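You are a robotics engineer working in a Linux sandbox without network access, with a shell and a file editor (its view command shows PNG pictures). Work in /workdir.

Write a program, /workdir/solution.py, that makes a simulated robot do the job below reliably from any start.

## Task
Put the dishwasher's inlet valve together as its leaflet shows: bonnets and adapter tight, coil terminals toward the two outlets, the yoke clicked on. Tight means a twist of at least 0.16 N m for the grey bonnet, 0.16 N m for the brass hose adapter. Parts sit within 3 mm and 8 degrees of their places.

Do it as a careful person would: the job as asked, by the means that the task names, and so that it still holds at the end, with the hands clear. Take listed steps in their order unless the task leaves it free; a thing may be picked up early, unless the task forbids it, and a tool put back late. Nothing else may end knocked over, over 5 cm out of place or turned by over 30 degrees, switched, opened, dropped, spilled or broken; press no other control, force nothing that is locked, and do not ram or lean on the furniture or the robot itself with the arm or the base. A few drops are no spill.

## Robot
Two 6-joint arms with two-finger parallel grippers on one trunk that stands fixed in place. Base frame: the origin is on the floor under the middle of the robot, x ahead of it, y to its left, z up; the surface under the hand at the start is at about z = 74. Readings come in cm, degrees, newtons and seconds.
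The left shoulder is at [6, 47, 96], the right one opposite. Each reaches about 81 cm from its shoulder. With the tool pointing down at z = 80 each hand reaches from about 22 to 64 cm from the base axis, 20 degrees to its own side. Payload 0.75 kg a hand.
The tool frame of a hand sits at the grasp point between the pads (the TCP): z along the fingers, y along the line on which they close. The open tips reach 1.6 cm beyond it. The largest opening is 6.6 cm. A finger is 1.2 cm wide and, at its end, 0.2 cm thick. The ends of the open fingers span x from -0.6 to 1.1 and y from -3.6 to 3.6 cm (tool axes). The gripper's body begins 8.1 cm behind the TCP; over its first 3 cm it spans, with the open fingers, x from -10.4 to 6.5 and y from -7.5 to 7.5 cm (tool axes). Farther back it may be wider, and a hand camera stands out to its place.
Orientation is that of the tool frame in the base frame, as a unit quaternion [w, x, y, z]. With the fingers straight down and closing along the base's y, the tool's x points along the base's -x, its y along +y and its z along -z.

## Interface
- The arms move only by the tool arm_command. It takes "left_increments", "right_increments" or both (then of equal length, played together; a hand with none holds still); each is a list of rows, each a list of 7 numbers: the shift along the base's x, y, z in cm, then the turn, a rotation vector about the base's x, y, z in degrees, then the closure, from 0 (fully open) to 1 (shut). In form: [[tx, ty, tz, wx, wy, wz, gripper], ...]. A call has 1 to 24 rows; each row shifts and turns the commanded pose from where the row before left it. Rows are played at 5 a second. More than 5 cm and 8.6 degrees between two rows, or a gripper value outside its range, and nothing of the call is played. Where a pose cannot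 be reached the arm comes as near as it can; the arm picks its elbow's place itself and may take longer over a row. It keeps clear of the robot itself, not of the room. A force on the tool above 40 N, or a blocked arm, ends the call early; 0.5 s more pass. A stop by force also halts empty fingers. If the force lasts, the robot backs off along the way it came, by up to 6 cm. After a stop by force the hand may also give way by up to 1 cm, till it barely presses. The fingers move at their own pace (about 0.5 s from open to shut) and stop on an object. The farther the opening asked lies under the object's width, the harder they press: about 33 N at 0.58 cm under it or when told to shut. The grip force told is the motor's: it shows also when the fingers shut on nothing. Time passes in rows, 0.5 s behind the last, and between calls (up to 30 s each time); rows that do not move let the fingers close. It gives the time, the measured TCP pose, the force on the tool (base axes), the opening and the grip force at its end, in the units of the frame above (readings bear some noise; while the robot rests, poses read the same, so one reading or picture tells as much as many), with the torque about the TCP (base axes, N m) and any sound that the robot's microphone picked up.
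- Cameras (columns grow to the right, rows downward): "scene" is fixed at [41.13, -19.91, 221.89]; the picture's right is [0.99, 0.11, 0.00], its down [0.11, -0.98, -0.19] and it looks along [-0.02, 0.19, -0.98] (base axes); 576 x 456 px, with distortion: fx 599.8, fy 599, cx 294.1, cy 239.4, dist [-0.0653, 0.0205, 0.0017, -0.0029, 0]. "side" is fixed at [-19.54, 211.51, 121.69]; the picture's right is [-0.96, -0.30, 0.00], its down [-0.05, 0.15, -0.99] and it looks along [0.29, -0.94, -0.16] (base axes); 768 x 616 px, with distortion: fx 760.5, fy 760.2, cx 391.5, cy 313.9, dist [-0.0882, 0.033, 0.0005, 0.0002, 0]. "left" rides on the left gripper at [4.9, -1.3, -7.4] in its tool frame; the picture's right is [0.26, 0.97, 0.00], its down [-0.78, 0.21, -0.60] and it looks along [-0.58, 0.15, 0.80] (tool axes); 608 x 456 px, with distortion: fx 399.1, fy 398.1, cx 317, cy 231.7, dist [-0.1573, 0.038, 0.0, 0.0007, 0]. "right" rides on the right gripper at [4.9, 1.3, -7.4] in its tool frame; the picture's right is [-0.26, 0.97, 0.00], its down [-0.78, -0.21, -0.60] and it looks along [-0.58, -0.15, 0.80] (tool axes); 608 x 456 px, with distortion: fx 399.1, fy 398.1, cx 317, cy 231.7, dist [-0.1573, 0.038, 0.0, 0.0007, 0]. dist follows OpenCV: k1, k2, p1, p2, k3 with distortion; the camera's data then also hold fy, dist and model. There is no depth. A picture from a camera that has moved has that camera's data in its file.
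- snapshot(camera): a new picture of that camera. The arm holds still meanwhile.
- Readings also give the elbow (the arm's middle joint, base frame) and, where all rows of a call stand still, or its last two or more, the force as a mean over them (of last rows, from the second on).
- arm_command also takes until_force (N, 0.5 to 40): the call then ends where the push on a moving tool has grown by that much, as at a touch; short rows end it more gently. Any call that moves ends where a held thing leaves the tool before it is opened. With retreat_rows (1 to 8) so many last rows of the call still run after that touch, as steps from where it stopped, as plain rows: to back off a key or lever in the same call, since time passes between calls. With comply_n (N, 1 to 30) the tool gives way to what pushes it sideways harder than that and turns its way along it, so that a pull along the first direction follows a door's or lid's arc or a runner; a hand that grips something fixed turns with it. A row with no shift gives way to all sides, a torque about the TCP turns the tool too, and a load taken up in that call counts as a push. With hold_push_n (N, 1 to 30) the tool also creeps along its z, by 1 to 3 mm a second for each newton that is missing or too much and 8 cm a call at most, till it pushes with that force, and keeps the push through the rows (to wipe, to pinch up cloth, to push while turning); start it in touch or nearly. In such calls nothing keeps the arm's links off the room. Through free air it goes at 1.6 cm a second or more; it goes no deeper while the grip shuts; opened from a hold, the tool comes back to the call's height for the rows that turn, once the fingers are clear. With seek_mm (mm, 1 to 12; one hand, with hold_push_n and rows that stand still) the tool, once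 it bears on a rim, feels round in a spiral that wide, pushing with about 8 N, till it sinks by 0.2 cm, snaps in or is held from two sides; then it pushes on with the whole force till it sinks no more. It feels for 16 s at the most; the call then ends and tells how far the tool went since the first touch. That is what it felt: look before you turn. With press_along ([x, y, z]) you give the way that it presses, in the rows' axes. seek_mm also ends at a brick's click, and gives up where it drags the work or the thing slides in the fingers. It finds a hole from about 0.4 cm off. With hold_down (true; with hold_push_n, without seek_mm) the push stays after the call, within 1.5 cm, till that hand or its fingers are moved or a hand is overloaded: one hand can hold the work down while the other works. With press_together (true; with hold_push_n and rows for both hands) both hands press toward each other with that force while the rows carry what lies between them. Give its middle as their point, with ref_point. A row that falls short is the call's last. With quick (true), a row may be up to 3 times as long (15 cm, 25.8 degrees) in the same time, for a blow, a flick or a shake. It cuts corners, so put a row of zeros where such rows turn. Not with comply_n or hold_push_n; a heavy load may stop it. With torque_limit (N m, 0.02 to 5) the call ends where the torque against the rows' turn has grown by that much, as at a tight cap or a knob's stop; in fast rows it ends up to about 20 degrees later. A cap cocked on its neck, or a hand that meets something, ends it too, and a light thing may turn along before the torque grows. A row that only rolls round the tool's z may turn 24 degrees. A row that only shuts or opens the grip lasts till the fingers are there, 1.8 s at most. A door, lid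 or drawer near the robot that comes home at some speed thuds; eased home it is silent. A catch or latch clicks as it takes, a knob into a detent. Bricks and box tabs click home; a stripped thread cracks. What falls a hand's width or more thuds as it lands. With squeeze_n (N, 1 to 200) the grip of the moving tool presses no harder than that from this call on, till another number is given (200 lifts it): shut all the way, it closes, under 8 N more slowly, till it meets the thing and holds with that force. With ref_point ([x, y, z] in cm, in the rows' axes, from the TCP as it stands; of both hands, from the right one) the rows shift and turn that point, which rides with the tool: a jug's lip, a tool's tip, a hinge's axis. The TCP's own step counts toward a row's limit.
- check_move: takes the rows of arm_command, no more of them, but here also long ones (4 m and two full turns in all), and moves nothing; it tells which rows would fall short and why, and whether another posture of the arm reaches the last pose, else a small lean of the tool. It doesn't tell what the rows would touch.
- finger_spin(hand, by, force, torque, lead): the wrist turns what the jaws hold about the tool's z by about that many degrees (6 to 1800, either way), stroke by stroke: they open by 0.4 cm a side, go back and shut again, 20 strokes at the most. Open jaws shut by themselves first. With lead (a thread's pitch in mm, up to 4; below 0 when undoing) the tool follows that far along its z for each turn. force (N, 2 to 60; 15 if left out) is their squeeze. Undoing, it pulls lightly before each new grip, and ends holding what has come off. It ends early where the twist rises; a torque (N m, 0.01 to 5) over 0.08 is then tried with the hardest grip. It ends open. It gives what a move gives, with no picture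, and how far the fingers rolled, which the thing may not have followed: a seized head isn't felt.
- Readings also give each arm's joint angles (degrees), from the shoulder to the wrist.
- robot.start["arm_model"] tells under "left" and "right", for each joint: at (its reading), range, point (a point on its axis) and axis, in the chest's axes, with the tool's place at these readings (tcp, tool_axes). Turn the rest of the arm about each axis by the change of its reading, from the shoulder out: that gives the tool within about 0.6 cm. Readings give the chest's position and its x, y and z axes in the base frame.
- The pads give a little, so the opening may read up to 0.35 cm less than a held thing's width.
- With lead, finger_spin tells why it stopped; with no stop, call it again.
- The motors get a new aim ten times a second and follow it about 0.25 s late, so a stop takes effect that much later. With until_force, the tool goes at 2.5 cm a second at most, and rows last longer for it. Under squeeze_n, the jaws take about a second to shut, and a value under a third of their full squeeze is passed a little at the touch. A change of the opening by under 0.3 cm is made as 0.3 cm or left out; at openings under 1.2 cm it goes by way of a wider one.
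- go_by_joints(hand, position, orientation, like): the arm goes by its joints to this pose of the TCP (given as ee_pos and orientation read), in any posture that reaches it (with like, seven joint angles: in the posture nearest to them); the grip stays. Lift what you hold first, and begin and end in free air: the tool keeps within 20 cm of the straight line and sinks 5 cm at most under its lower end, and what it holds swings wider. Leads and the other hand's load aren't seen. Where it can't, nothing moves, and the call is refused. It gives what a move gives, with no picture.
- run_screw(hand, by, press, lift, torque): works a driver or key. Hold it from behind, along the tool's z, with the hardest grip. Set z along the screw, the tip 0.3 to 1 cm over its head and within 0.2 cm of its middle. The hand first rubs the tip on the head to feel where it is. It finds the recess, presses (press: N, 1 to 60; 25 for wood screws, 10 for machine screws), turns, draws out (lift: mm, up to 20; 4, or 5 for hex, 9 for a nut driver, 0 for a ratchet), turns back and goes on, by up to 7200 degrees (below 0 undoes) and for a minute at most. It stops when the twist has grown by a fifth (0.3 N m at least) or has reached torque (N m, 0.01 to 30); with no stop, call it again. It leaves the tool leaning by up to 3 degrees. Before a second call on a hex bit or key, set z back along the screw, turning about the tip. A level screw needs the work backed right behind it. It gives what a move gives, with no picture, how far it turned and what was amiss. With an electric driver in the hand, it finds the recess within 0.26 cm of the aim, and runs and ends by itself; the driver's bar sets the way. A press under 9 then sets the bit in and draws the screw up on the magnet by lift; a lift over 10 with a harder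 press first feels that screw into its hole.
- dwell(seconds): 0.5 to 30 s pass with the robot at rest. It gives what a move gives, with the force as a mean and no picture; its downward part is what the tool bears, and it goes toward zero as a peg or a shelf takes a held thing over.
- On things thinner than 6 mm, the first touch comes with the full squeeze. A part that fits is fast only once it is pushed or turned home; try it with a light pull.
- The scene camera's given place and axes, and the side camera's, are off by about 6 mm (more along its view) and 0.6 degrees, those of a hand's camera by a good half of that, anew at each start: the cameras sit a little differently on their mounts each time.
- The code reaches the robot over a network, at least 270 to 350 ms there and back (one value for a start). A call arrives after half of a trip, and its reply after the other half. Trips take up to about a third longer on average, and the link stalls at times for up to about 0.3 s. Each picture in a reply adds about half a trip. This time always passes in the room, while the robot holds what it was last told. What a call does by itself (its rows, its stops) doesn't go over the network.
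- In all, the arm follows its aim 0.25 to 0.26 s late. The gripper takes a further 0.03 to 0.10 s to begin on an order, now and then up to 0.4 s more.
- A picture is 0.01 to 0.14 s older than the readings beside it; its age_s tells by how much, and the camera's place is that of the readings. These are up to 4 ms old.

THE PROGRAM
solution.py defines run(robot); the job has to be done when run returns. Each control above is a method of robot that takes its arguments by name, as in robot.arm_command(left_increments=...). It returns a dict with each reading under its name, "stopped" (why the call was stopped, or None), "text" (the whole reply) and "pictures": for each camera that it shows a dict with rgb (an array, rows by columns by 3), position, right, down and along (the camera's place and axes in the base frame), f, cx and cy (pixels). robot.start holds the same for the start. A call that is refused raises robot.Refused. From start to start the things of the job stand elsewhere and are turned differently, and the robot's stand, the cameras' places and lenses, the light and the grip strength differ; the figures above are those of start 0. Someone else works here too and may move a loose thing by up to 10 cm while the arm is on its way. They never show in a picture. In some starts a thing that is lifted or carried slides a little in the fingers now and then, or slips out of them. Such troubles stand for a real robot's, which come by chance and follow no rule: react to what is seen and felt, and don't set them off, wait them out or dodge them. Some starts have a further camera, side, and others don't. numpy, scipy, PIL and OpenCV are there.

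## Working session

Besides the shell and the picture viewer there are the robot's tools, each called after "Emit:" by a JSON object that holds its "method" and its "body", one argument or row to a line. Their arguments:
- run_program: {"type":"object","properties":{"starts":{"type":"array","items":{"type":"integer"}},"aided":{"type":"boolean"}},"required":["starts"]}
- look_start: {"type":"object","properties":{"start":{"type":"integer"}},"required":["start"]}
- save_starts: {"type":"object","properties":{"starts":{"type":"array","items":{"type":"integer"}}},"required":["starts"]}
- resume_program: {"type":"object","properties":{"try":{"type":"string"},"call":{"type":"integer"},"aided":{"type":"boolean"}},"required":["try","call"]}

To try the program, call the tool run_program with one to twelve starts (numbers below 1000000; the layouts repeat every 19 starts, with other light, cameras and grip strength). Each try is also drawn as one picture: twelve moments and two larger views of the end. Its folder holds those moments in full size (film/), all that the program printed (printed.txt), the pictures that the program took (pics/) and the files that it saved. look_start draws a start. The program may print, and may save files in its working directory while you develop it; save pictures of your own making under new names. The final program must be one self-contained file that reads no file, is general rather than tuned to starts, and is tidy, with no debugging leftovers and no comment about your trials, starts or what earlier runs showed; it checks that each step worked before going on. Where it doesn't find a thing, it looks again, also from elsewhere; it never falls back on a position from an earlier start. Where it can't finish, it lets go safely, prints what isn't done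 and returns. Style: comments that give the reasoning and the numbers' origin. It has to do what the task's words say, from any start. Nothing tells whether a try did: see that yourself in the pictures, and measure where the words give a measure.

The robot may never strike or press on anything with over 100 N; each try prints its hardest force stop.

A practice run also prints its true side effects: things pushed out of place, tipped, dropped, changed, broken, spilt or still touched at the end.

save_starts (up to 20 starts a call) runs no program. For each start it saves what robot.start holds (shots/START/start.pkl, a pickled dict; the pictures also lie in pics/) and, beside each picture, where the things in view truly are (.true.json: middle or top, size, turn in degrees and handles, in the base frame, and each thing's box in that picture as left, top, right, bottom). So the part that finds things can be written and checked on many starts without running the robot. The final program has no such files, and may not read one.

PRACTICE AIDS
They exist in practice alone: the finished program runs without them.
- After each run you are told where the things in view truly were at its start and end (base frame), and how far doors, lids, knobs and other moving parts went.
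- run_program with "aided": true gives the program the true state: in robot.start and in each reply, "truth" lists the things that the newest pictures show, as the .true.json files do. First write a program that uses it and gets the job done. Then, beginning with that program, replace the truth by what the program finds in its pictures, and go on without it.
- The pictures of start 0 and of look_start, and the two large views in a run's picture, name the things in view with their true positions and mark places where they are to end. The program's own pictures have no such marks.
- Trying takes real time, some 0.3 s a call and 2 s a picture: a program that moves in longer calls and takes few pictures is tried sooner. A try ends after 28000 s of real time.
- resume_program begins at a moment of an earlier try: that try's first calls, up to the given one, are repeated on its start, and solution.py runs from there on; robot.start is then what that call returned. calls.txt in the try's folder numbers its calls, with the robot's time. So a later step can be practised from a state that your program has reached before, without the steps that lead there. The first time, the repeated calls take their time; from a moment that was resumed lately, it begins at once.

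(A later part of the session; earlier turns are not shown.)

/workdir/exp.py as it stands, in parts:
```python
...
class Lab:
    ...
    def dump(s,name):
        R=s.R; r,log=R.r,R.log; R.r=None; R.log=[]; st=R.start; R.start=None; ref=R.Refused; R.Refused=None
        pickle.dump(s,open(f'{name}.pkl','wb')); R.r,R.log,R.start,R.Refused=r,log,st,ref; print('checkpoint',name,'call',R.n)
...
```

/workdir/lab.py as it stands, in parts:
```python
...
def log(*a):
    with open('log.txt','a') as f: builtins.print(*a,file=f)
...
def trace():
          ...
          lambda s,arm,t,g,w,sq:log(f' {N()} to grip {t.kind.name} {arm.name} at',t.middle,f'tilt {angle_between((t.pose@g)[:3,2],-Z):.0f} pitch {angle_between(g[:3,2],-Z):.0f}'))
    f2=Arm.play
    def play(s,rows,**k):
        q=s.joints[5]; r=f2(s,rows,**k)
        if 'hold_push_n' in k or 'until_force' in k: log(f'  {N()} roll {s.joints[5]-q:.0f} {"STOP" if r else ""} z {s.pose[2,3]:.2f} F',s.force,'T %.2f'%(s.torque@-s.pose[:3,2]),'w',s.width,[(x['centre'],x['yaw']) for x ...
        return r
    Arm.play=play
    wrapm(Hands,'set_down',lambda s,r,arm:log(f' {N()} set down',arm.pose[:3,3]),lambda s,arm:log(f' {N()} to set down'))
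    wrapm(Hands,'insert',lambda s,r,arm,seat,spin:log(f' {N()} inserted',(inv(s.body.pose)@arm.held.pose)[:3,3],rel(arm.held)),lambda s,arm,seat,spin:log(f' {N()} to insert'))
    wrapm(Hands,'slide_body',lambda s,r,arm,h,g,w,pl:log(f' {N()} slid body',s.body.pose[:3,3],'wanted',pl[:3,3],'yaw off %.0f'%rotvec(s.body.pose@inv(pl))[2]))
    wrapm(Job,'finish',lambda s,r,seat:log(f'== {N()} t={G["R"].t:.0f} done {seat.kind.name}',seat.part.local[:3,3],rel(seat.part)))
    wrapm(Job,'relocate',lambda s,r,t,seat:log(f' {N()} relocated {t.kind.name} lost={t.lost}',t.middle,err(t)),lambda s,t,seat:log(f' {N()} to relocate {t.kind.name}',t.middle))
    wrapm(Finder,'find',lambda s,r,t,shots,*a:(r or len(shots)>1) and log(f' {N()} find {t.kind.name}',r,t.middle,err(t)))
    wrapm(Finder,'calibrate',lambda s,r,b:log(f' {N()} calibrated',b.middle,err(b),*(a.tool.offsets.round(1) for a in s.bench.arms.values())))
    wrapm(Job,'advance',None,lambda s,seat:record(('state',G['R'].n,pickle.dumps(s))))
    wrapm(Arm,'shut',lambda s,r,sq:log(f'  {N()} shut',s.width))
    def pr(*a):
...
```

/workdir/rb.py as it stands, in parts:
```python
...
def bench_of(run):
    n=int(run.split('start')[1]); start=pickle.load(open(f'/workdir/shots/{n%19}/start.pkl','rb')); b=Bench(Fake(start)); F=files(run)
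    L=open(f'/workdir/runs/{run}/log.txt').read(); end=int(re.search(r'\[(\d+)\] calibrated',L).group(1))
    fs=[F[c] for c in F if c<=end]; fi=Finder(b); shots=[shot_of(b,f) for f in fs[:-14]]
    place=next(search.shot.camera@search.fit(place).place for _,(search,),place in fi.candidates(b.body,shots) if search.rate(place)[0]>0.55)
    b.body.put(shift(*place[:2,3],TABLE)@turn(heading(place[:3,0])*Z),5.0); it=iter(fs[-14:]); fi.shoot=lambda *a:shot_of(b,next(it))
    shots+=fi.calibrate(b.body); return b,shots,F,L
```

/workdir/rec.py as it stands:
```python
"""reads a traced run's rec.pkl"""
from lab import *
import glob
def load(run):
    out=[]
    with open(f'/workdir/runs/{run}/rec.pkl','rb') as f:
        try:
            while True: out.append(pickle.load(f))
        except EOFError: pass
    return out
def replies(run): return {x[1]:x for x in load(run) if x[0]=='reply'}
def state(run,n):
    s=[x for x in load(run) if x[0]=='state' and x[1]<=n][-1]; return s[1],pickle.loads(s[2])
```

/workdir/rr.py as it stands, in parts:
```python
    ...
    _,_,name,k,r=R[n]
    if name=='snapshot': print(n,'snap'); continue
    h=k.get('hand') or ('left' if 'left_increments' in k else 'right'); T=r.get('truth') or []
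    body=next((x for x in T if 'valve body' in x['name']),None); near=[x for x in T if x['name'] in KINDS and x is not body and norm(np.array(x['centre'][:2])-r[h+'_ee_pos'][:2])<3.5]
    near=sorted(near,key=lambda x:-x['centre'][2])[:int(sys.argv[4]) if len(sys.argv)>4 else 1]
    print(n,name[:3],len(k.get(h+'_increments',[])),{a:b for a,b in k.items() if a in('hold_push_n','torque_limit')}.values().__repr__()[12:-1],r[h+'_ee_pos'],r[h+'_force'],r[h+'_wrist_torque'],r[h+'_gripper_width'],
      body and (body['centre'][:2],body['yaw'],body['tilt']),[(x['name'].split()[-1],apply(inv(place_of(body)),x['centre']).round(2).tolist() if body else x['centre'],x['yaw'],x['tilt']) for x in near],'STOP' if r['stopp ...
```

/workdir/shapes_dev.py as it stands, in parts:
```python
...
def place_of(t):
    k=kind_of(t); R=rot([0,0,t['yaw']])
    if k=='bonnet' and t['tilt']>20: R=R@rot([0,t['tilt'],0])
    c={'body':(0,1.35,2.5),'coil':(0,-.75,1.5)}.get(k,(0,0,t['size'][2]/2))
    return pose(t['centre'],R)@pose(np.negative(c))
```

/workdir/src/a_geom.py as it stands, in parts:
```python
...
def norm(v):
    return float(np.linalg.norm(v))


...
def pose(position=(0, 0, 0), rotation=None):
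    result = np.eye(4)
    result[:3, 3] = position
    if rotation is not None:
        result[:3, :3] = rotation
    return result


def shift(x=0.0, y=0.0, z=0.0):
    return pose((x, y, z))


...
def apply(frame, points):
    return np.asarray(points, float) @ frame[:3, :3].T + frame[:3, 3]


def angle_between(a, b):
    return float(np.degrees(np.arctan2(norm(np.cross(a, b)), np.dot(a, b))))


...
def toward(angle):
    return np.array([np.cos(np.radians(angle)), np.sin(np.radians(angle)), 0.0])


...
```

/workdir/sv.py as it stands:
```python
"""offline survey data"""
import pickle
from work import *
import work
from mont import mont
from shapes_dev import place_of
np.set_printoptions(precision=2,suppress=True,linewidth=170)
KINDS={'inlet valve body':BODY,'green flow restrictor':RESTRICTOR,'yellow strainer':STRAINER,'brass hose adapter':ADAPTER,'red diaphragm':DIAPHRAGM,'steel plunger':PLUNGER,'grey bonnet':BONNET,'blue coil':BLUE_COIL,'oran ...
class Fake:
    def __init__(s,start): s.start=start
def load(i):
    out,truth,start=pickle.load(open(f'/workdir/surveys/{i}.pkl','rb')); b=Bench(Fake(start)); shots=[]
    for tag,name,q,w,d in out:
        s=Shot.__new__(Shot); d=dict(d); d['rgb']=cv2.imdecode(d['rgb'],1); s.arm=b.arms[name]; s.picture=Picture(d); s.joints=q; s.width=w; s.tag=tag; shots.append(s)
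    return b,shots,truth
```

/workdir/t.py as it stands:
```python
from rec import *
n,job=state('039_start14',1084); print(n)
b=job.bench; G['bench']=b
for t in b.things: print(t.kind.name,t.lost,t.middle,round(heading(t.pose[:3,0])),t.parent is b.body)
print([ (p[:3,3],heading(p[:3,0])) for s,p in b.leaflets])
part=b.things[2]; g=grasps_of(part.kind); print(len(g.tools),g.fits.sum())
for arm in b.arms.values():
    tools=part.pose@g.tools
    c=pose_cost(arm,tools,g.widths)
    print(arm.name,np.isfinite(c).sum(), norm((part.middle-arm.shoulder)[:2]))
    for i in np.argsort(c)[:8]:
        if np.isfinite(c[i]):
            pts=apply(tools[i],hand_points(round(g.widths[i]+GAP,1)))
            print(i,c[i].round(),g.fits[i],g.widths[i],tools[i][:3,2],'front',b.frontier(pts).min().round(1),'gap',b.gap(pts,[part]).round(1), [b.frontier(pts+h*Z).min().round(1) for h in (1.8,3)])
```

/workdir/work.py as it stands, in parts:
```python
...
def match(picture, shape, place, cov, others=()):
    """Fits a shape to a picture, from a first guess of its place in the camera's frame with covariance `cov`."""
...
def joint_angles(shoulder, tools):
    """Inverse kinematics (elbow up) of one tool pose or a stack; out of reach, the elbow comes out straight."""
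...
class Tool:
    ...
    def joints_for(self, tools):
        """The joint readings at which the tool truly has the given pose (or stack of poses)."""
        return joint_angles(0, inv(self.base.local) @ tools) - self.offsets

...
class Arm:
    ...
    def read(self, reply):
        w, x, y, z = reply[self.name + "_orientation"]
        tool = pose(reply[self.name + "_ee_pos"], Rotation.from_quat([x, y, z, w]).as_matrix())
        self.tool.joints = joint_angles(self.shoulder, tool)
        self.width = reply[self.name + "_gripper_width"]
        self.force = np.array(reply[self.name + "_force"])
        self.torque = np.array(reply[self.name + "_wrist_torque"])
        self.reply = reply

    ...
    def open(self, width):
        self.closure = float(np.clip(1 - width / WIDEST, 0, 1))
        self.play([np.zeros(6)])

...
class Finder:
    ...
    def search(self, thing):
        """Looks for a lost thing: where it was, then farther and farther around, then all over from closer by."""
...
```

```bash
cd /workdir; cat src/d_kin.py; grep -E "blue coil" runs/039_start14/log.txt | head -5; cat ps.py | head -50
```

```text
# ----------------------------------------------------------------------------
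# The arms. Lengths and ranges are those of the robot's arm_model; joints are
# waist, shoulder, elbow, forearm roll, wrist pitch and hand roll.
# ----------------------------------------------------------------------------
UPPER_ARM, FOREARM, HAND = np.array([5.955, 0.0, 30.0]), 30.0, 19.97
JOINT_AXES = (Z, Y, Y, Z, Y, Z)
JOINT_LINKS = (shift(), pose(UPPER_ARM), shift(z=FOREARM), shift(), shift(), shift(z=HAND))
# Inside the stops; the elbow and the wrist pitch also stay clear of straight, where Cartesian rows get stuck.
JOINT_LOW = np.array([-170, -95, 26, -165, 12, -168])
JOINT_HIGH = np.array([170, 68, 165, 165, 123, 168])


def joint_frames(shoulder, joints):
    """The frame behind each joint and, last, the tool's."""
    frames, frame = [], pose(shoulder)
    for angle, axis, link in zip(joints, JOINT_AXES, JOINT_LINKS):
        frames.append(frame @ turn(angle * axis))
        frame = frames[-1] @ link
    return frames + [frame]


def joint_angles(shoulder, tools):
    """Inverse kinematics (elbow up) of one tool pose or a stack; out of reach, the elbow comes out straight."""
    wrist = tools[..., :3, 3] - HAND * tools[..., :3, 2] - shoulder
    reach, upper = np.linalg.norm(wrist, axis=-1), norm(UPPER_ARM)
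    waist = np.arctan2(wrist[..., 1], wrist[..., 0])
    chord = np.arccos(wrist[..., 2] / reach)
    at_shoulder, at_wrist = (np.arccos(np.clip((a * a + reach ** 2 - b * b) / (2 * a * reach), -1, 1))
                             for a, b in ((upper, FOREARM), (FOREARM, upper)))
    lift, slope = chord - at_shoulder - np.arctan2(UPPER_ARM[0], UPPER_ARM[2]), chord + at_wrist
    side = np.stack([-np.sin(waist), np.cos(waist), 0 * waist], -1)
    along = np.stack([np.cos(waist) * np.sin(slope), np.sin(waist) * np.sin(slope), np.cos(slope)], -1)
    m = np.stack([np.cross(side, along), side, along], -2) @ tools[..., :3, :3]
    return np.degrees(np.stack([waist, lift, slope - lift, np.arctan2(m[..., 1, 2], m[..., 0, 2]),
                                np.arccos(m[..., 2, 2].clip(-1, 1)), np.arctan2(m[..., 2, 1], -m[..., 2, 0])], -1))


def joint_room(joints):
    """Degrees left to the nearest limit."""
    return np.minimum(joints - JOINT_LOW, JOINT_HIGH - joints).min(-1)


class Tool:
    """Where the fingers truly are: the read joint angles plus unknown offsets, on a base that is a little off."""

    def __init__(self, belief, shoulder):
        self.base = Link(belief, None, pose(shoulder), (0.8, 0.8, 0.8, 0.5, 0.5, 0.5))
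        # The fingertips lie 2 to 6 degrees off the readings, and most of that arises in the wrist.
        self.index = belief.add(self, (0.7, 0.7, 0.7, 4, 4, 4))
        self.offsets = np.zeros(6)
        self.joints = np.zeros(6)

    def correct(self, change):
        self.offsets += change

    def frames(self, joints):
        return [self.base.local @ frame for frame in joint_frames((0, 0, 0), joints + self.offsets)]

    def joints_for(self, tools):
        """The joint readings at which the tool truly has the given pose (or stack of poses)."""
        return joint_angles(0, inv(self.base.local) @ tools) - self.offsets

    @property
    def pose(self):
        return self.frames(self.joints)[-1]

    def chain(self):
        base, slopes = self.base.chain()
        *frames, tool = self.frames(self.joints)
        back = inv(tool)
        slopes = adjoint(back @ base) @ slopes
        slopes[:, self.index] = np.stack([adjoint(back @ f)[:, 3:] @ a for f, a in zip(frames, JOINT_AXES)], 1)
        return tool, slopes
 [75] find blue coil True [55.81  1.64 75.5 ] err[2.3 2.4 0. ] tilt 0/0
!! [1085] Not done: blue coil, orange coil, yoke
"""kinematic test of the planner: does a fallen part get into its seat?"""
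from bm import *
import sys
def setup(i):
    b,truth=truth_bench(i); lf=next(t for t in truth if t['name']=='valve leaflet')
    pl=pose((*lf['centre'][:2],74),rot((lf['yaw']+90)*Z))@shift(-9.7); b.leaflets=[(leaflet_shape(42),pl)]
    for a in b.arms.values(): a.tool.offsets=np.r_[0,0,0,np.random.default_rng(i).normal(0,3,3)]; a.tool.joints=a.tool.joints_for(parking(a))
    P=Planner(b)
    if not P.body_is_handy:
        arm,G,w,path,bl=P.body_move(b.body); b.body.put(path[-1],.1)
        for t in bl:
            P.reserved=path; s,c=P.spots(t); t.put(shift(*s[c.argmin()],TABLE),.1)
        P.reserved=path[:0]
    return b,P
def trial(i,k,rest,rng,verbose=False):
    b,P=setup(i); steps=leaflet_steps(); seat=steps[k]; used=[]
    for s in steps[:k]:
        t=next(t for t in b.things if t.kind is s.kind and t not in used); used.append(t); s.take_in(t,b.body); t.local=shift(*s.at,s.home)
    parts=[t for t in b.things if t.kind is seat.kind and t not in used]; part=parts[0]; kind=part.kind
    if rest is not None:
        spots=PLAN[::4,::4,:2].reshape(-1,2); spots=spots[P.on_table(spots)>-1]; spots=spots[P.elbow_room(spots,part)>kind.radius+.3]
        part.put(shift(*spots[rng.integers(len(spots))],TABLE)@turn(rng.uniform(0,360)*Z)@kind.rests[rest][0],.1)
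    out=[f'L{i} {kind.name} r{rest} {part.middle[:2].round()} body{b.body.pose[:2,3].round()}']
    goal=part
    for move in range(12):
        c=P.next_grasp([goal],seat)
        if c[0]==np.inf: return 99,out+['no grasp']
        _,arm,part,g,w=c; kind=part.kind; tool=part.pose@g@step(rng.normal(0,1,6)*(.07,.02,.12,.5,1.5,.5))
        if kind.round: part.local=part.local@turn((heading(g[:3,1])-90)*Z)
        arm.tool.joints=arm.tool.joints_for(shift(z=3)@tool); part.reset(arm.tool,inv(tool)@part.pose,np.ones(6)); arm.held=part
        out.append(f'{arm.name[0]}{angle_between(tool[:3,2],-Z):.0f}')
        if part is not goal: out.append(kind.name)
        elif P.fit_option(arm,seat,part,inv(part.local),w)[1] is not None: return move,out
        cost,stance,rs=P.place_option(arm,part,inv(part.local),w,*P.spots(part))
        if stance is None: return 98,out+['no place']
        out.append(f'>{angle_between((stance@inv(part.local))[:3,2],-Z):.0f} {rs[:2,3].round()} up{rs[2,:3].round().astype(int)};')
        part.put(rs@step(rng.normal(0,1,6)*(.1,.1,0,0,0,0)),.1); arm.held=None; arm.tool.joints=arm.tool.joints_for(parking(arm)); P.setbacks+=.3; P.reserved=P.reserved[:0]
    return 12,out
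if __name__=='__main__':
    rng=np.random.default_rng(int(sys.argv[2])); n=int(sys.argv[1])
    for k in map(int,sys.argv[3:]):
        kind=leaflet_steps()[k].kind
        for rest in range(len(kind.rests)):
            t0=time.time(); R=[trial(int(rng.integers(19)),k,rest,rng) for _ in range(n)]
            print(kind.name,rest,[r[0] for r in R],'%.0fs'%(time.time()-t0))
            for r in [r for r in R if r[0]>kind.rests[rest][1]+2][:1]: print('     ',*r[1][:10],r[1][-1])
```

```bash
cd /workdir; cat >> t.py <<'E'
for arm in b.arms.values():
    print(arm.name,arm.tool.offsets,six(arm.tool.base.local))
    for i,T in enumerate(part.pose@g.tools):
        if g.costs[i]==0 and T[0,2]>.4 and T[2,2]<-.3: print(round(angle_between(T[:3,2],-Z)),T[:3,2],arm.tool.joints_for(T),arm.tool.joints_for(shift(z=6)@T)[2], (T[2,3]+(T[2,:3]@HAND_CORNERS.T).min()).round(1))
E
python3 t.py | tail -22
```

```text
bonnet False [41.55 17.95 79.48] -177 True
bonnet False [47.54 18.28 79.46] -177 True
plunger False [47.54 18.26 79.55] -177 True
plunger False [41.51 17.96 79.51] -177 True
[(array([71.91,  5.91, 74.  ]), 9.0), (array([ 73.91, -45.09,  74.  ]), 0.0)]
288 42
left 0 67.58427558200268
right 0 69.68025797494064
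left [-0.1  -0.42  0.33 -0.03  0.88 -0.67] [ 6.9  47.24 96.31  0.23  0.43 -0.05]
30 [ 0.49  0.08 -0.87] [-50.26  80.82  10.9   27.03  72.84 116.34] 10.899966159687166 80.0
30 [ 0.49  0.08 -0.87] [-49.8   80.5   10.9   26.88  72.92 -63.09] 10.899966159687166 79.5
45 [ 0.7   0.12 -0.71] [-53.85  74.63  30.18  46.76  59.94  98.55] 32.98755783967429 75.9
45 [ 0.7   0.12 -0.71] [-53.45  75.15  28.2   46.12  60.67 -79.93] 30.75843174038425 76.9
60 [ 0.85  0.14 -0.5 ] [-56.72  75.32  37.71  68.16  58.15  79.97] 43.07848988734019 71.9
60 [ 0.85  0.14 -0.5 ] [-56.43  74.9   37.4   67.81  58.17 -99.13] 42.41592594768484 74.2
right [-0.08  0.09  0.43  0.1  -2.14  1.31] [  5.85 -46.81  96.31  -0.35  -0.18  -0.06]
30 [ 0.49  0.08 -0.87] [  49.36   80.6    10.79  -20.2    67.53 -136.78] 10.792595038093886 80.0
30 [ 0.49  0.08 -0.87] [ 49.02  80.29  10.79 -20.01  67.71  42.75] 10.792595038093886 79.5
45 [ 0.7   0.12 -0.71] [  52.09   69.6    39.94  -44.23   44.73 -112.64] 41.91568836449787 75.9
45 [ 0.7   0.12 -0.71] [ 51.78  70.29  37.59 -42.88  45.75  65.37] 39.342734002814446 76.9
60 [ 0.85  0.14 -0.5 ] [ 54.38  68.75  51.06 -78.75  40.26 -78.89] 54.99704052782041 71.9
60 [ 0.85  0.14 -0.5 ] [ 54.14  68.51  50.32 -77.59  40.26  99.48] 53.99999228093498 74.2
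```

```bash
cd /workdir; cat > t2.py <<'E'
import pickle
s=pickle.load(open('shots/0/start.pkl','rb'))
m=s['arm_model']['left']
print([ (j['range']) for j in (m['joints'] if 'joints' in m else m.values()) if isinstance(j,dict)])
E
python3 t2.py; cat bm.py
```

```text
[]
from sv import *
import time
from layouts import layout
def truth_bench(i):
    out,truth,start=pickle.load(open(f'/workdir/surveys/{i}.pkl','rb')); b=Bench(Fake(start))
    for t in truth:
        if t['name'] in KINDS:
            th=next(x for x in b.things if x.lost and x.kind is KINDS[t['name']]); th.put(place_of(t),.1)
        if t['name']=='valve leaflet': lf=t
    return b,truth
if __name__=='__main__':
  ims=[]
  for i in range(19):
    b,truth=truth_bench(i); lf=next(t for t in truth if t['name']=='valve leaflet')
    pl=pose((*lf['centre'][:2],74),rot((lf['yaw']+90)*Z))@shift(-9.7); b.leaflets=[(leaflet_shape(42),pl)]
    P=Planner(b); r=P.screw_room(P.worker,b.body.pose); t0=time.time()
    k=5; im=np.full((95*k,75*k,3),235,np.uint8); px=lambda p:np.c_[(p[:,0]-5)*k,(50-p[:,1])*k].astype(np.int32)
    for t in b.present: cv2.fillConvexPoly(im,cv2.convexHull(px(apply(t.pose,t.kind.points))),(60,100,150) if t.kind is BLOCK else (120,120,120))
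    cv2.polylines(im,[px(P.table.points[P.table.vertices])],True,(0,160,0)); cv2.polylines(im,[px(apply(pl,[(0,-21,0),(0,21,0)]))],False,(0,0,0),2)
    for s in (47,-47): cv2.circle(im,tuple(px(np.array([[6,s]]))[0].tolist()),55*k,(180,180,180),1)
    if r<0:
        try:
            arm,G,w,path,bl=P.body_move(b.body)
            print(i,'room %.1f'%r,arm.name,'tilt %.0f'%angle_between((b.body.pose@G)[:3,2],-Z),'move',(path[-1]-b.body.pose)[:2,3],'%.0f'%rotvec(path[-1]@inv(b.body.pose))[2],'room %.1f'%max(P.screw_room(a,path[-1]) for a in b.arms.values()),[t.kind.name for t in bl],'%.1fs'%(time.time()-t0))
            cv2.polylines(im,[px(apply(path[-1],[(-6.2,-4.8,0),(6.2,-4.8,0),(6.2,7.4,0),(-6.2,7.4,0)]))],True,(0,0,255),2)
        except Trouble as e: print(i,e)
    else: print(i,'room %.1f'%r)
    cv2.putText(im,str(i),(5,20),0,.7,(0,0,0),2); ims.append(im)
  mont(ims,'v/a.png',5)
```

```bash
cd /workdir; python3 - <<'E'
import pickle
s=pickle.load(open('shots/0/start.pkl','rb'))
print(str(s['arm_model']['left'])[:1500])
E
```

```text
{'at': [27.56, -5.94, 0.0, 112.57, 0.01, 74.49, 27.43], 'range': [[-175.0, 175.0], [-104.0, 70.0], [0.0, 0.0], [2.0, 178.0], [-175.0, 175.0], [-105.0, 126.0], [-175.0, 175.0]], 'point': [[6.0, 47.0, -4.8], [6.0, 47.0, 0.0], [6.0, 47.0, 0.0], [8.5, 45.7, 30.46], [25.49, 36.83, 24.73], [33.98, 32.4, 21.87], [33.8, 32.49, 11.39]], 'axis': [[0.0, 0.0, -1.0], [0.4627, 0.8865, 0.0], [0.0, 0.0, 0.0], [0.4627, 0.8865, 0.0], [-0.8494, 0.4433, 0.2863], [0.4627, 0.8865, -0.0001], [0.0175, -0.009, 0.9998]], 'slides': [False, False, False, False, False, False, False], 'tcp': [33.64, 32.57, 1.9], 'tool_axes': [[-0.9999, 0.0013, 0.0167], [0.0015, 1.0, 0.009], [-0.0167, 0.009, -0.9998]]}
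```

```bash
cd /workdir; cat > t.py <<'E'
from rec import *
for d in sorted(glob.glob('runs/039_*')):
    run=d[5:]; L=open(d+'/log.txt').read().split('\n')
    import re
    ins=[(int(re.match(r' \[(\d+)\]',l)[1]),l) for l in L if ' inserted ' in l]
    R=None
    for n,l in ins[:16]:
        if R is None: R={k:v for k,v in replies(run).items() if k<1300}
        if n+1 not in R or 'hold_push_n' not in R[n+2][3]: continue
        def st(m):
            r=R[m][4]; h='left' if 'left_increments' in R[n][3] else 'right'; T=r['truth']
            body=next((x for x in T if 'valve body' in x['name']),None)
            near=[x for x in T if ('bonnet' in x['name'] or 'adapter' in x['name']) and norm(np.array(x['centre'][:2])-r[h+'_ee_pos'][:2])<3]
            if not near or not body: return None
            x=min(near,key=lambda x:norm(np.array(x['centre'][:2])-r[h+'_ee_pos'][:2]))
            return x['name'][-6:],apply(inv(place_of(body)),x['centre']).round(2),x['tilt'],np.array(r[h+'_ee_pos']),np.array(r[h+'_force']),np.array(body['centre'][:2])
        a,b=st(n),st(n+2)
        if a and b and 'torque_limit' in R[n+2][3]:
            bel=re.search(r'inserted \[(.*?)\]',l)[1].split()
            print(run[9:],n,a[0],'bel',*bel,'true',a[1],a[2],'F',a[4],'->',b[1][2],b[2],'hand',(b[3]-a[3]).round(2),'body',(b[5]-a[5]).round(1))
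E
python3 t.py
```

```text
10 180 dapter bel -0.01 5.22 5.01 true [-0.07  5.25  6.9 ] 0 F [-1.7  1.8  6.4] -> 6.6 0 hand [ 0.15  0.09 -0.4 ] body [0.  0.1]
10 436 bonnet bel -2.88 0.07 3.41 true [-2.94  0.09  6.5 ] 0 F [0.  0.2 7.7] -> 6.4 10 hand [-0.47 -0.37 -0.27] body [0. 0.]
10 586 bonnet bel 2.99 0.03 3.42 true [3.07 0.12 6.5 ] 0 F [ 0.8 -1.7  6.7] -> 6.4 13 hand [-0.87 -0.6  -0.17] body [0.1 0. ]
12 275 dapter bel -0.1 5.44 5.02 true [-0.09  5.29  6.9 ] 1 F [-0.7  0.7  6.2] -> 6.6 0 hand [-0.12  0.17 -0.43] body [0.1 0.1]
12 670 bonnet bel -2.96 0. 3.09 true [-3.04  0.06  6.2 ] 0 F [1.  0.8 4.4] -> 6.1 0 hand [ 0.07 -0.01 -0.11] body [ 0.1 -0.1]
12 840 bonnet bel 2.9 -0.04 3.38 true [ 2.89 -0.07  6.5 ] 0 F [ 0.7 -0.6  6.8] -> 6.5 2 hand [-0.33 -0.34 -0.13] body [0.1 0. ]
13 239 dapter bel 0.04 5.46 4.79 true [0.08 5.43 6.7 ] 0 F [-0.2 -0.2  0.5] -> 6.6 0 hand [ 0.14 -0.12 -0.11] body [0. 0.]
13 552 bonnet bel -3.04 0.04 3.38 true [-3.01 -0.09  6.5 ] 0 F [ 2.2 -3.3  6.7] -> 6.4 8 hand [-0.46 -0.27 -0.21] body [0. 0.]
13 750 bonnet bel 2.98 -0.04 3.4 true [ 3.02 -0.04  6.5 ] 0 F [-0.3 -0.1  7.3] -> 6.2 0 hand [ 0.05 -0.12 -0.35] body [0. 0.]
14 358 dapter bel -0.08 5.36 5.14 true [-0.08  5.53  6.9 ] 1 F [-0.1  0.1  6.5] -> 6.8 9 hand [-0.26 -0.2  -1.48] body [ 0.2 -0.1]
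14 690 bonnet bel -3.08 0.18 3.52 true [-3.07  0.12  6.7 ] 9 F [ 0.9 -1.4  8.5] -> 6.5 2 hand [-0.1  -0.09 -0.28] body [0. 0.]
14 942 bonnet bel 3.03 -0.04 3.46 true [2.92 0.14 6.5 ] 0 F [-1.   0.4  6.4] -> 6.3 8 hand [-0.27 -0.17 -0.29] body [ 0.  -0.1]
16 210 dapter bel -0.05 5.41 4.78 true [0.02 5.35 6.6 ] 0 F [ 1.  -1.1  5.4] -> 6.6 0 hand [-0.02  0.04 -0.11] body [ 0.  -0.1]
16 489 bonnet bel -3.04 -0.02 3.21 true [-3.06  0.04  6.3 ] 1 F [-0.1 -1.   2.1] -> 6.1 0 hand [ 0.   -0.07 -0.17] body [-0.1 -0.1]
16 618 bonnet bel 2.91 0.04 3.31 true [2.88 0.15 6.4 ] 0 F [ 0.  -0.6  6.7] -> 6.1 0 hand [ 0.06  0.03 -0.28] body [-0.1  0. ]
18 235 dapter bel -0.03 5.4 5. true [-0.2   5.35  6.9 ] 0 F [ 0.5 -0.2  5.5] -> 6.6 0 hand [ 0.03  0.03 -0.38] body [0.  0.1]
18 517 bonnet bel -2.9 0.11 3.43 true [-2.92  0.1   6.5 ] 0 F [-0.1 -1.2  4.8] -> 6.4 8 hand [-0.51 -0.34 -0.63] body [0.1 0. ]
18 697 bonnet bel 2.99 -0.02 3.31 true [ 2.87 -0.    6.4 ] 0 F [-0.3 -0.8  2.7] -> 6.1 0 hand [-0.05 -0.02 -0.26] body [0. 0.]
19 182 dapter bel 0.08 5.48 4.78 true [0.07 5.35 6.7 ] 0 F [ 3.7 -3.6  3.2] -> 6.6 0 hand [ 0.11  0.04 -0.13] body [0. 0.]
19 430 bonnet bel -2.83 0.12 3.39 true [-2.8   0.15  6.5 ] 1 F [ 0.7 -1.1  6.4] -> 6.5 2 hand [-0.5  -0.15 -0.01] body [0.1 0. ]
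19 611 bonnet bel 2.99 0.02 3.43 true [2.95 0.05 6.5 ] 0 F [ 0.3 -1.8  7.4] -> 6.3 3 hand [ 0.12 -0.47 -0.25] body [0. 0.]
20 306 dapter bel 0.04 5.38 4.98 true [0.03 5.45 6.8 ] 0 F [ 0.5 -1.   1.1] -> 6.6 0 hand [ 0.11 -0.05 -0.26] body [0.1 0. ]
20 637 bonnet bel -3.07 -0.03 3.3 true [-2.98 -0.    6.3 ] 0 F [-0.6 -0.8  2. ] -> 6.1 0 hand [ 0.15 -0.14 -0.22] body [0. 0.]
20 779 bonnet bel 3. 0.01 3.31 true [2.95 0.05 6.3 ] 1 F [ 0.5 -1.2  2.2] -> 6.1 0 hand [ 0.03 -0.04 -0.21] body [0. 0.]
22 256 dapter bel 0.04 5.42 4.77 true [-0.07  5.47  6.6 ] 0 F [-0.5  0.   3.2] -> 6.6 0 hand [ 0.01  0.03 -0.09] body [ 0.  -0.1]
22 499 bonnet bel -2.94 0.02 3.18 true [-3.03 -0.04  6.3 ] 0 F [ 0.3 -0.9  2.1] -> 6.1 0 hand [ 0.03 -0.01 -0.16] body [0. 0.]
22 676 bonnet bel 3.03 -0.06 3.43 true [ 3.01 -0.08  6.5 ] 0 F [ 0.9 -1.1  5.1] -> 6.4 11 hand [-0.58 -0.4  -0.27] body [0.1 0. ]
25 363 dapter bel -0.06 5.39 4.71 true [0.01 5.45 6.6 ] 0 F [0.5 0.7 4.7] -> 6.6 0 hand [-0.01 -0.14 -0.23] body [0. 0.]
25 658 bonnet bel -2.99 -0.03 3.38 true [-2.92  0.    6.5 ] 0 F [-1.6 -2.5  5.2] -> 6.2 0 hand [ 0.16 -0.16 -0.75] body [0.2 0. ]
25 807 bonnet bel 2.97 -0.01 3.12 true [2.92 0.   6.2 ] 0 F [1.5 1.2 5.3] -> 6.1 0 hand [ 0.02  0.01 -0.11] body [0. 0.]
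27 230 dapter bel -0.02 5.41 4.78 true [0.01 5.45 6.6 ] 0 F [ 0.4 -0.3  4.5] -> 6.6 0 hand [-0.13  0.1  -0.1 ] body [0.1 0. ]
27 675 bonnet bel -2.99 -0.02 3.19 true [-3.05  0.06  6.3 ] 1 F [ 2.  -2.1  2.2] -> 6.1 0 hand [ 0.05 -0.03 -0.2 ] body [0. 0.]
27 815 bonnet bel 3.03 0.03 3.43 true [ 3.05 -0.04  6.5 ] 0 F [-0.3 -0.2  4.8] -> 6.5 2 hand [-0.47 -0.45 -0.36] body [ 0.1 -0.1]
36 206 dapter bel 0.05 5.3 5.01 true [0.06 5.25 6.9 ] 0 F [-1.4 -2.5  7.2] -> 6.6 0 hand [ 0.04  0.   -0.42] body [-0.1 -0.1]
36 509 bonnet bel -3.05 -0.11 3.1 true [-3.03 -0.01  6.2 ] 0 F [ 0.  -0.1  1.8] -> 6.1 0 hand [ 0.08  0.16 -0.11] body [0.1 0. ]
36 626 bonnet bel 3. -0.04 3.43 true [ 3.05 -0.04  6.5 ] 0 F [ 0.6 -0.2  7.4] -> 6.2 0 hand [ 0.09 -0.06 -0.83] body [-0.1  0.2]
```

```bash
cd /workdir; grep -h "Setback" runs/039_*/log.txt | grep -v "no hand" | sed 's/.*Setback: //' | sort | uniq -c | sort -rn | head -20; for s in 25 27; do grep -n "didn't enter" runs/039_start$s/log.txt; done
```

```text
      7 the bonnet doesn't get tight.
      4 the valve body isn't where it should be.
      4 the restrictor didn't enter its seat.
      3 the plunger didn't enter its seat.
      3 the diaphragm didn't enter its seat.
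      2 the fingers didn't get down to the yoke.
      2 the fingers didn't close squarely on the yoke.
      1 the yoke slipped out of the fingers.
      1 the yoke isn't where it should be.
      1 the strainer didn't enter its seat.
      1 the plunger isn't where it should be.
      1 the orange coil slipped out of the fingers.
      1 the fingers didn't get down to the adapter.
      1 the bonnet slipped out of the fingers.
      1 the bonnet didn't enter its seat.
      1 the adapter isn't where it should be.
78:!! [212] Setback: the restrictor didn't enter its seat.
121:!! [277] Setback: the strainer didn't enter its seat.
233:!! [415] Setback: the diaphragm didn't enter its seat.
257:!! [453] Setback: the diaphragm didn't enter its seat.
278:!! [486] Setback: the diaphragm didn't enter its seat.
```

```bash
cd /workdir; sed -n 205,235p runs/039_start27/log.txt | cut -c1-150; cat > t.py <<'E'
from rec import *
run,a,b=sys.argv[1],int(sys.argv[2]),int(sys.argv[3])
R=replies(run)
for n in range(a,b+1):
    _,_,name,k,r=R[n]
    if name=='snapshot': continue
    h=k.get('hand') or ('left' if 'left_increments' in k else 'right'); rows=np.array(k.get(h+'_increments',[[0]*7]))
    w,x,y,z=r[h+'_orientation']; q=joint_angles(np.array(SHOULDERS[h]),pose(r[h+'_ee_pos'],Rotation.from_quat([x,y,z,w]).as_matrix()))
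    print(n,h[0],len(rows),'sum',rows.sum(0)[:3],r[h+'_ee_pos'],q,r[h+'_force'],r['t'])
E
python3 t.py 039_start27 392 415
```

```text
  [374] diaphragm True s0.92v1.00 d [ 0.1  0.1 -0. ] err[-7.   8.1 -0. ] tilt 0/0
  [375] down 1.6 [ 1.6 -0.8  2.2] F [ 1.6 -1.3  2.7]
  [376] aimed [-0.3 -0.2 -0.1]
  [377] shut 1.85
 [377] gripped diaphragm left tilt 0 pitch 0 w 1.85/1.89 at [59.92 32.37 76.22] q [-16.  56.  57.  -1.  64.  37.]
  [379] diaphragm True s0.87v0.91 d [-0.1  0.  -0.4] err[-6.4  7.6  0. ] tilt 1/1
 [379] to insert
  [381] valve body True s0.78v1.50 d [-0. -0.  0.] err[-4.2  6.5  0. ] tilt 0/0
  [381] diaphragm True s0.85v0.91 d [ 0.  -0.  -0.1] err[-3.9  5.5 -0.8] tilt 0/0
  [386] aimed [-1.8 -1.7  0. ]
  [387] valve body True s0.68v1.24 d [ 0. -0. -0.] err[-4.2  6.5  0. ] tilt 0/0
  [387] diaphragm True s0.80v0.91 d [ 0.  -0.  -0.1] err[-4.   6.9 -0.9] tilt 0/0
  [392] aimed [2.2 1.2 1. ]
  [393] valve body True s0.64v1.25 d [-0.7  0.1  0. ] err[-4.9  6.7  0. ] tilt 0/0
  [393] diaphragm True s0.83v0.91 d [ 0. -0. -0.] err[-3.7  5.9 -0.9] tilt 1/0
  [395] aimed [ 0.2 -0.3  0.5]
  [396] valve body True s0.71v1.23 d [ 1.2 -0.6  0. ] err[-3.8  6.   0.1] tilt 0/0
  [396] diaphragm True s0.82v0.91 d [ 0. -0. -0.] err[-4.   6.7 -0.8] tilt 0/1
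  [401] aimed [ 0.4  0.1 -0.7]
  [402] valve body True s0.70v1.19 d [-0.1  0.1  0.1] err[-3.9  6.1  0.2] tilt 0/0
  [402] diaphragm True s0.79v0.91 d [ 0. -0. -0.] err[-4.2  6.6 -0.5] tilt 1/1
  [407] aimed [ 1.4 -1.7  1.8]
  [408] valve body True s0.68v1.27 d [ 0.   0.1 -0. ] err[-3.8  6.2  0.2] tilt 0/0
  [408] diaphragm True s0.80v0.91 d [-0.1  0.1 -1.3] err[-4.   6.3 -0.7] tilt 0/1
  [413] aimed [-0.4 -2.1  0.5]
  [414] valve body True s0.69v1.25 d [0.  0.1 0. ] err[-3.8  6.4  0.2] tilt 1/0
  [414] diaphragm True s0.79v0.91 d [ 0. -0. -0.] err[-4.1  6.7 -0.4] tilt 0/1
  [415] down 1.1 [ 0.1 -2.9  4.5] F [-3.9  4.   6.2]
!! [415] Setback: the diaphragm didn't enter its seat.
  [417] diaphragm True s0.82v0.91 d [-0.   0.   0.1] err[-4.5  6.3 -0.2] tilt 1/1
 [417] to insert
392 l 19 sum [-0.02 -0.07  0.06] [39.66, 5.42, 80.23] [-50.91  45.02  70.27  -0.29  62.01   6.44] [1.0, -0.2, 2.2] 1221.4
394 l 19 sum [-0.25 -0.04 -0.07] [39.3, 5.43, 80.01] [-51.02  45.2   70.36  -0.86  62.38   6.34] [0.9, -1.4, 2.3] 1226.9
395 l 14 sum [ 0.07 -0.11  0.11] [39.39, 5.28, 80.17] [-51.12  45.46  69.53  -0.61  63.05   6.12] [-0.7, 0.7, 1.5] 1230.5
397 l 19 sum [ 0.06  0.01 -0.05] [39.28, 5.34, 80.06] [-51.16  45.4   69.87  -0.66  62.87   6.26] [-1.4, 2.1, 1.0] 1236.1
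398 l 19 sum [ 0.22 -0.09  0.05] [39.59, 5.11, 80.18] [-50.99  45.91  68.64  -0.85  63.4    6.35] [1.8, -2.8, 1.1] 1240.8
399 l 14 sum [-0.09  0.14 -0.07] [39.53, 5.18, 80.16] [-50.99  45.74  69.01  -0.85  63.2    6.35] [1.7, -2.3, 1.5] 1244.5
400 l 14 sum [-0.02  0.04 -0.03] [39.42, 5.3, 80.25] [-51.    45.33  69.61  -0.86  63.01   6.5 ] [-0.4, -1.2, 2.0] 1248.4
401 l 14 sum [ 0.08 -0.05 -0.14] [39.54, 5.26, 80.04] [-50.95  45.84  69.06  -0.79  63.2    6.52] [-2.6, 3.5, 1.0] 1252.2
403 l 14 sum [ 0.1  -0.05  0.19] [39.6, 5.12, 80.12] [-50.94  45.93  68.72  -0.98  63.26   6.62] [0.5, -1.6, 2.0] 1256.5
404 l 14 sum [-0.1   0.13 -0.01] [39.57, 5.25, 80.3] [-50.94  45.65  68.87  -0.79  63.58   6.63] [-0.1, 0.0, 1.7] 1260.4
405 l 19 sum [-0.07  0.   -0.19] [39.32, 5.17, 80.04] [-51.14  45.57  69.58  -0.97  62.75   6.42] [2.0, -2.7, 0.5] 1265.1
406 l 19 sum [0.18 0.09 0.08] [39.55, 5.58, 79.78] [-50.66  45.89  69.5   -0.99  63.14   6.75] [-1.0, 1.9, 0.5] 1270.1
407 l 19 sum [-0.06 -0.32  0.33] [39.63, 5.08, 80.29] [-50.96  45.98  68.27  -0.9   63.81   6.39] [1.8, -3.1, 1.6] 1274.8
409 l 14 sum [-0.1   0.18  0.01] [39.58, 5.19, 80.4] [-50.94  45.57  68.84  -0.86  63.55   6.55] [1.5, -1.8, 1.7] 1279.2
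410 l 14 sum [-0.07  0.07 -0.15] [39.53, 5.33, 80.28] [-50.91  45.5   69.22  -0.79  63.38   6.56] [0.1, -0.4, 1.7] 1283.0
411 l 14 sum [-0.01 -0.04 -0.02] [39.56, 5.28, 80.14] [-50.92  45.57  69.39  -0.81  62.89   6.41] [0.7, -0.4, 1.1] 1287.0
412 l 14 sum [-0.03 -0.01  0.06] [39.42, 5.47, 80.25] [-50.94  45.27  69.72  -0.72  63.26   6.35] [-3.5, 3.8, 1.1] 1290.8
413 l 19 sum [ 0.08 -0.21 -0.01] [39.46, 5.05, 80.29] [-51.13  45.81  68.6   -0.89  63.65   6.23] [1.0, -2.3, 0.9] 1295.5
415 l 17 sum [-0.    0.   -1.07] [39.53, 4.98, 79.65] [-51.08  46.32  68.95  -1.    62.37   6.49] [-3.9, 4.0, 6.2] 1300.3
```

```bash
cd /workdir; cat > t.py <<'E'
from rec import *
def Q(r,h):
    w,x,y,z=r[h+'_orientation']; T=pose(r[h+'_ee_pos'],Rotation.from_quat([x,y,z,w]).as_matrix()); return T,joint_angles(np.array(SHOULDERS[h]),T)
out={}
for d in sorted(glob.glob('runs/039_*')):
    R=[v for k,v in sorted(replies(d[5:]).items()) if k<1300 and v[2]!='snapshot']; D=[]
    for a,b in zip(R,R[1:]):
        h='left' if 'left_increments' in b[3] else 'right'; key=h+'_increments'
        if key not in a[3] or key not in b[3]: continue
        ra,rb=np.array(a[3][key]),np.array(b[3][key])
        if len(ra) in(14,19) and len(rb) in(14,19) and 0.9<ra[0,2]<1.1 and .9<rb[0,2]<1.1 and norm(rb.sum(0)[:3])<.3:
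            Ta,qa=Q(a[4],h); Tb,qb=Q(b[4],h); s=rb.sum(0)
            Tp=pose(Ta[:3,3]+s[:3],rot(s[3:6])@Ta[:3,:3]); qp=joint_angles(np.array(SHOULDERS[h]),Tp)
            e=Tb[:3,3]-Tp[:3,3]; u=toward(qb[0]); D.append([b[1],h=='left',len(rb),e@u,e@toward(qb[0]+90),e[2],*(qb-qp),*qb,np.array(b[4][h+'_force'])@u,b[4][h+'_force'][2],rb[0,6],b[4]['t']-a[4]['t']])
    D=np.array(D); out[d]=D
    for l in (1,0):
        E=D[D[:,1]==l]
        if len(E)>10: print(d[9:],'LR'[1-l],len(E),'rms mm',(10*E[:,3:6].std(0)).round(1),'deg',E[:,6:12].std(0),'Fr sd %.1f Fz %.1f'%(E[:,18].std(),E[:,19].mean()))
pickle.dump(out,open('/tmp/strokes.pkl','wb'))
E
python3 t.py
```

```text
start10 L 61 rms mm [0.7 0.7 0.9] deg [0.09 0.15 0.24 0.13 0.21 0.16] Fr sd 1.7 Fz 2.3
start12 L 192 rms mm [0.8 0.8 0.9] deg [0.1  0.17 0.27 0.16 0.23 0.21] Fr sd 1.4 Fz 2.2
start12 R 30 rms mm [0.7 0.6 2. ] deg [0.06 0.15 0.41 0.45 0.36 0.42] Fr sd 4.0 Fz 2.0
start13 L 131 rms mm [0.8 0.7 0.9] deg [0.1  0.19 0.28 0.19 0.22 0.22] Fr sd 1.0 Fz 2.2
start13 R 34 rms mm [1.  0.8 1.2] deg [0.08 0.21 0.4  0.19 0.29 0.22] Fr sd 2.0 Fz 2.0
start14 L 184 rms mm [0.7 0.6 0.9] deg [0.08 0.15 0.27 0.12 0.25 0.13] Fr sd 1.4 Fz 2.3
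start14 R 19 rms mm [0.7 0.6 1.8] deg [0.06 0.19 0.27 0.33 0.36 0.43] Fr sd 2.3 Fz 2.6
start16 L 82 rms mm [0.7 0.9 0.7] deg [0.14 0.15 0.21 0.19 0.2  0.18] Fr sd 1.9 Fz 2.3
start16 R 11 rms mm [0.7 0.8 1.7] deg [0.1  0.12 0.34 0.1  0.3  0.12] Fr sd 2.7 Fz 1.5
start18 L 122 rms mm [0.6 0.7 0.8] deg [0.08 0.16 0.27 0.11 0.22 0.14] Fr sd 1.5 Fz 2.1
start19 L 47 rms mm [0.6 0.4 1. ] deg [0.07 0.15 0.24 0.11 0.2  0.14] Fr sd 0.9 Fz 2.4
start20 L 141 rms mm [0.8 0.6 1.1] deg [0.08 0.19 0.28 0.1  0.24 0.12] Fr sd 1.5 Fz 2.2
start20 R 48 rms mm [1.  1.1 1.7] deg [0.11 0.24 0.42 0.19 0.3  0.28] Fr sd 4.1 Fz 2.0
start22 L 82 rms mm [0.6 0.6 0.7] deg [0.07 0.14 0.25 0.21 0.26 0.24] Fr sd 2.0 Fz 2.2
start25 L 69 rms mm [0.8 0.8 2.5] deg [0.08 0.19 0.44 0.17 0.32 0.16] Fr sd 3.9 Fz 1.9
start25 R 16 rms mm [0.5 0.5 1. ] deg [0.03 0.14 0.17 0.11 0.17 0.09] Fr sd 1.6 Fz 2.1
start27 L 154 rms mm [1.1 0.8 1.3] deg [0.09 0.19 0.3  0.12 0.25 0.13] Fr sd 2.2 Fz 2.0
start27 R 30 rms mm [1.3 1.3 2.6] deg [0.12 0.16 0.54 0.18 0.61 0.41] Fr sd 3.2 Fz 1.7
start36 L 18 rms mm [0.9 1.  2.1] deg [0.08 0.19 0.49 0.11 0.37 0.13] Fr sd 4.0 Fz 2.4
start36 R 39 rms mm [0.7 0.9 1.1] deg [0.11 0.15 0.29 0.13 0.25 0.12] Fr sd 1.8 Fz 2.0
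```

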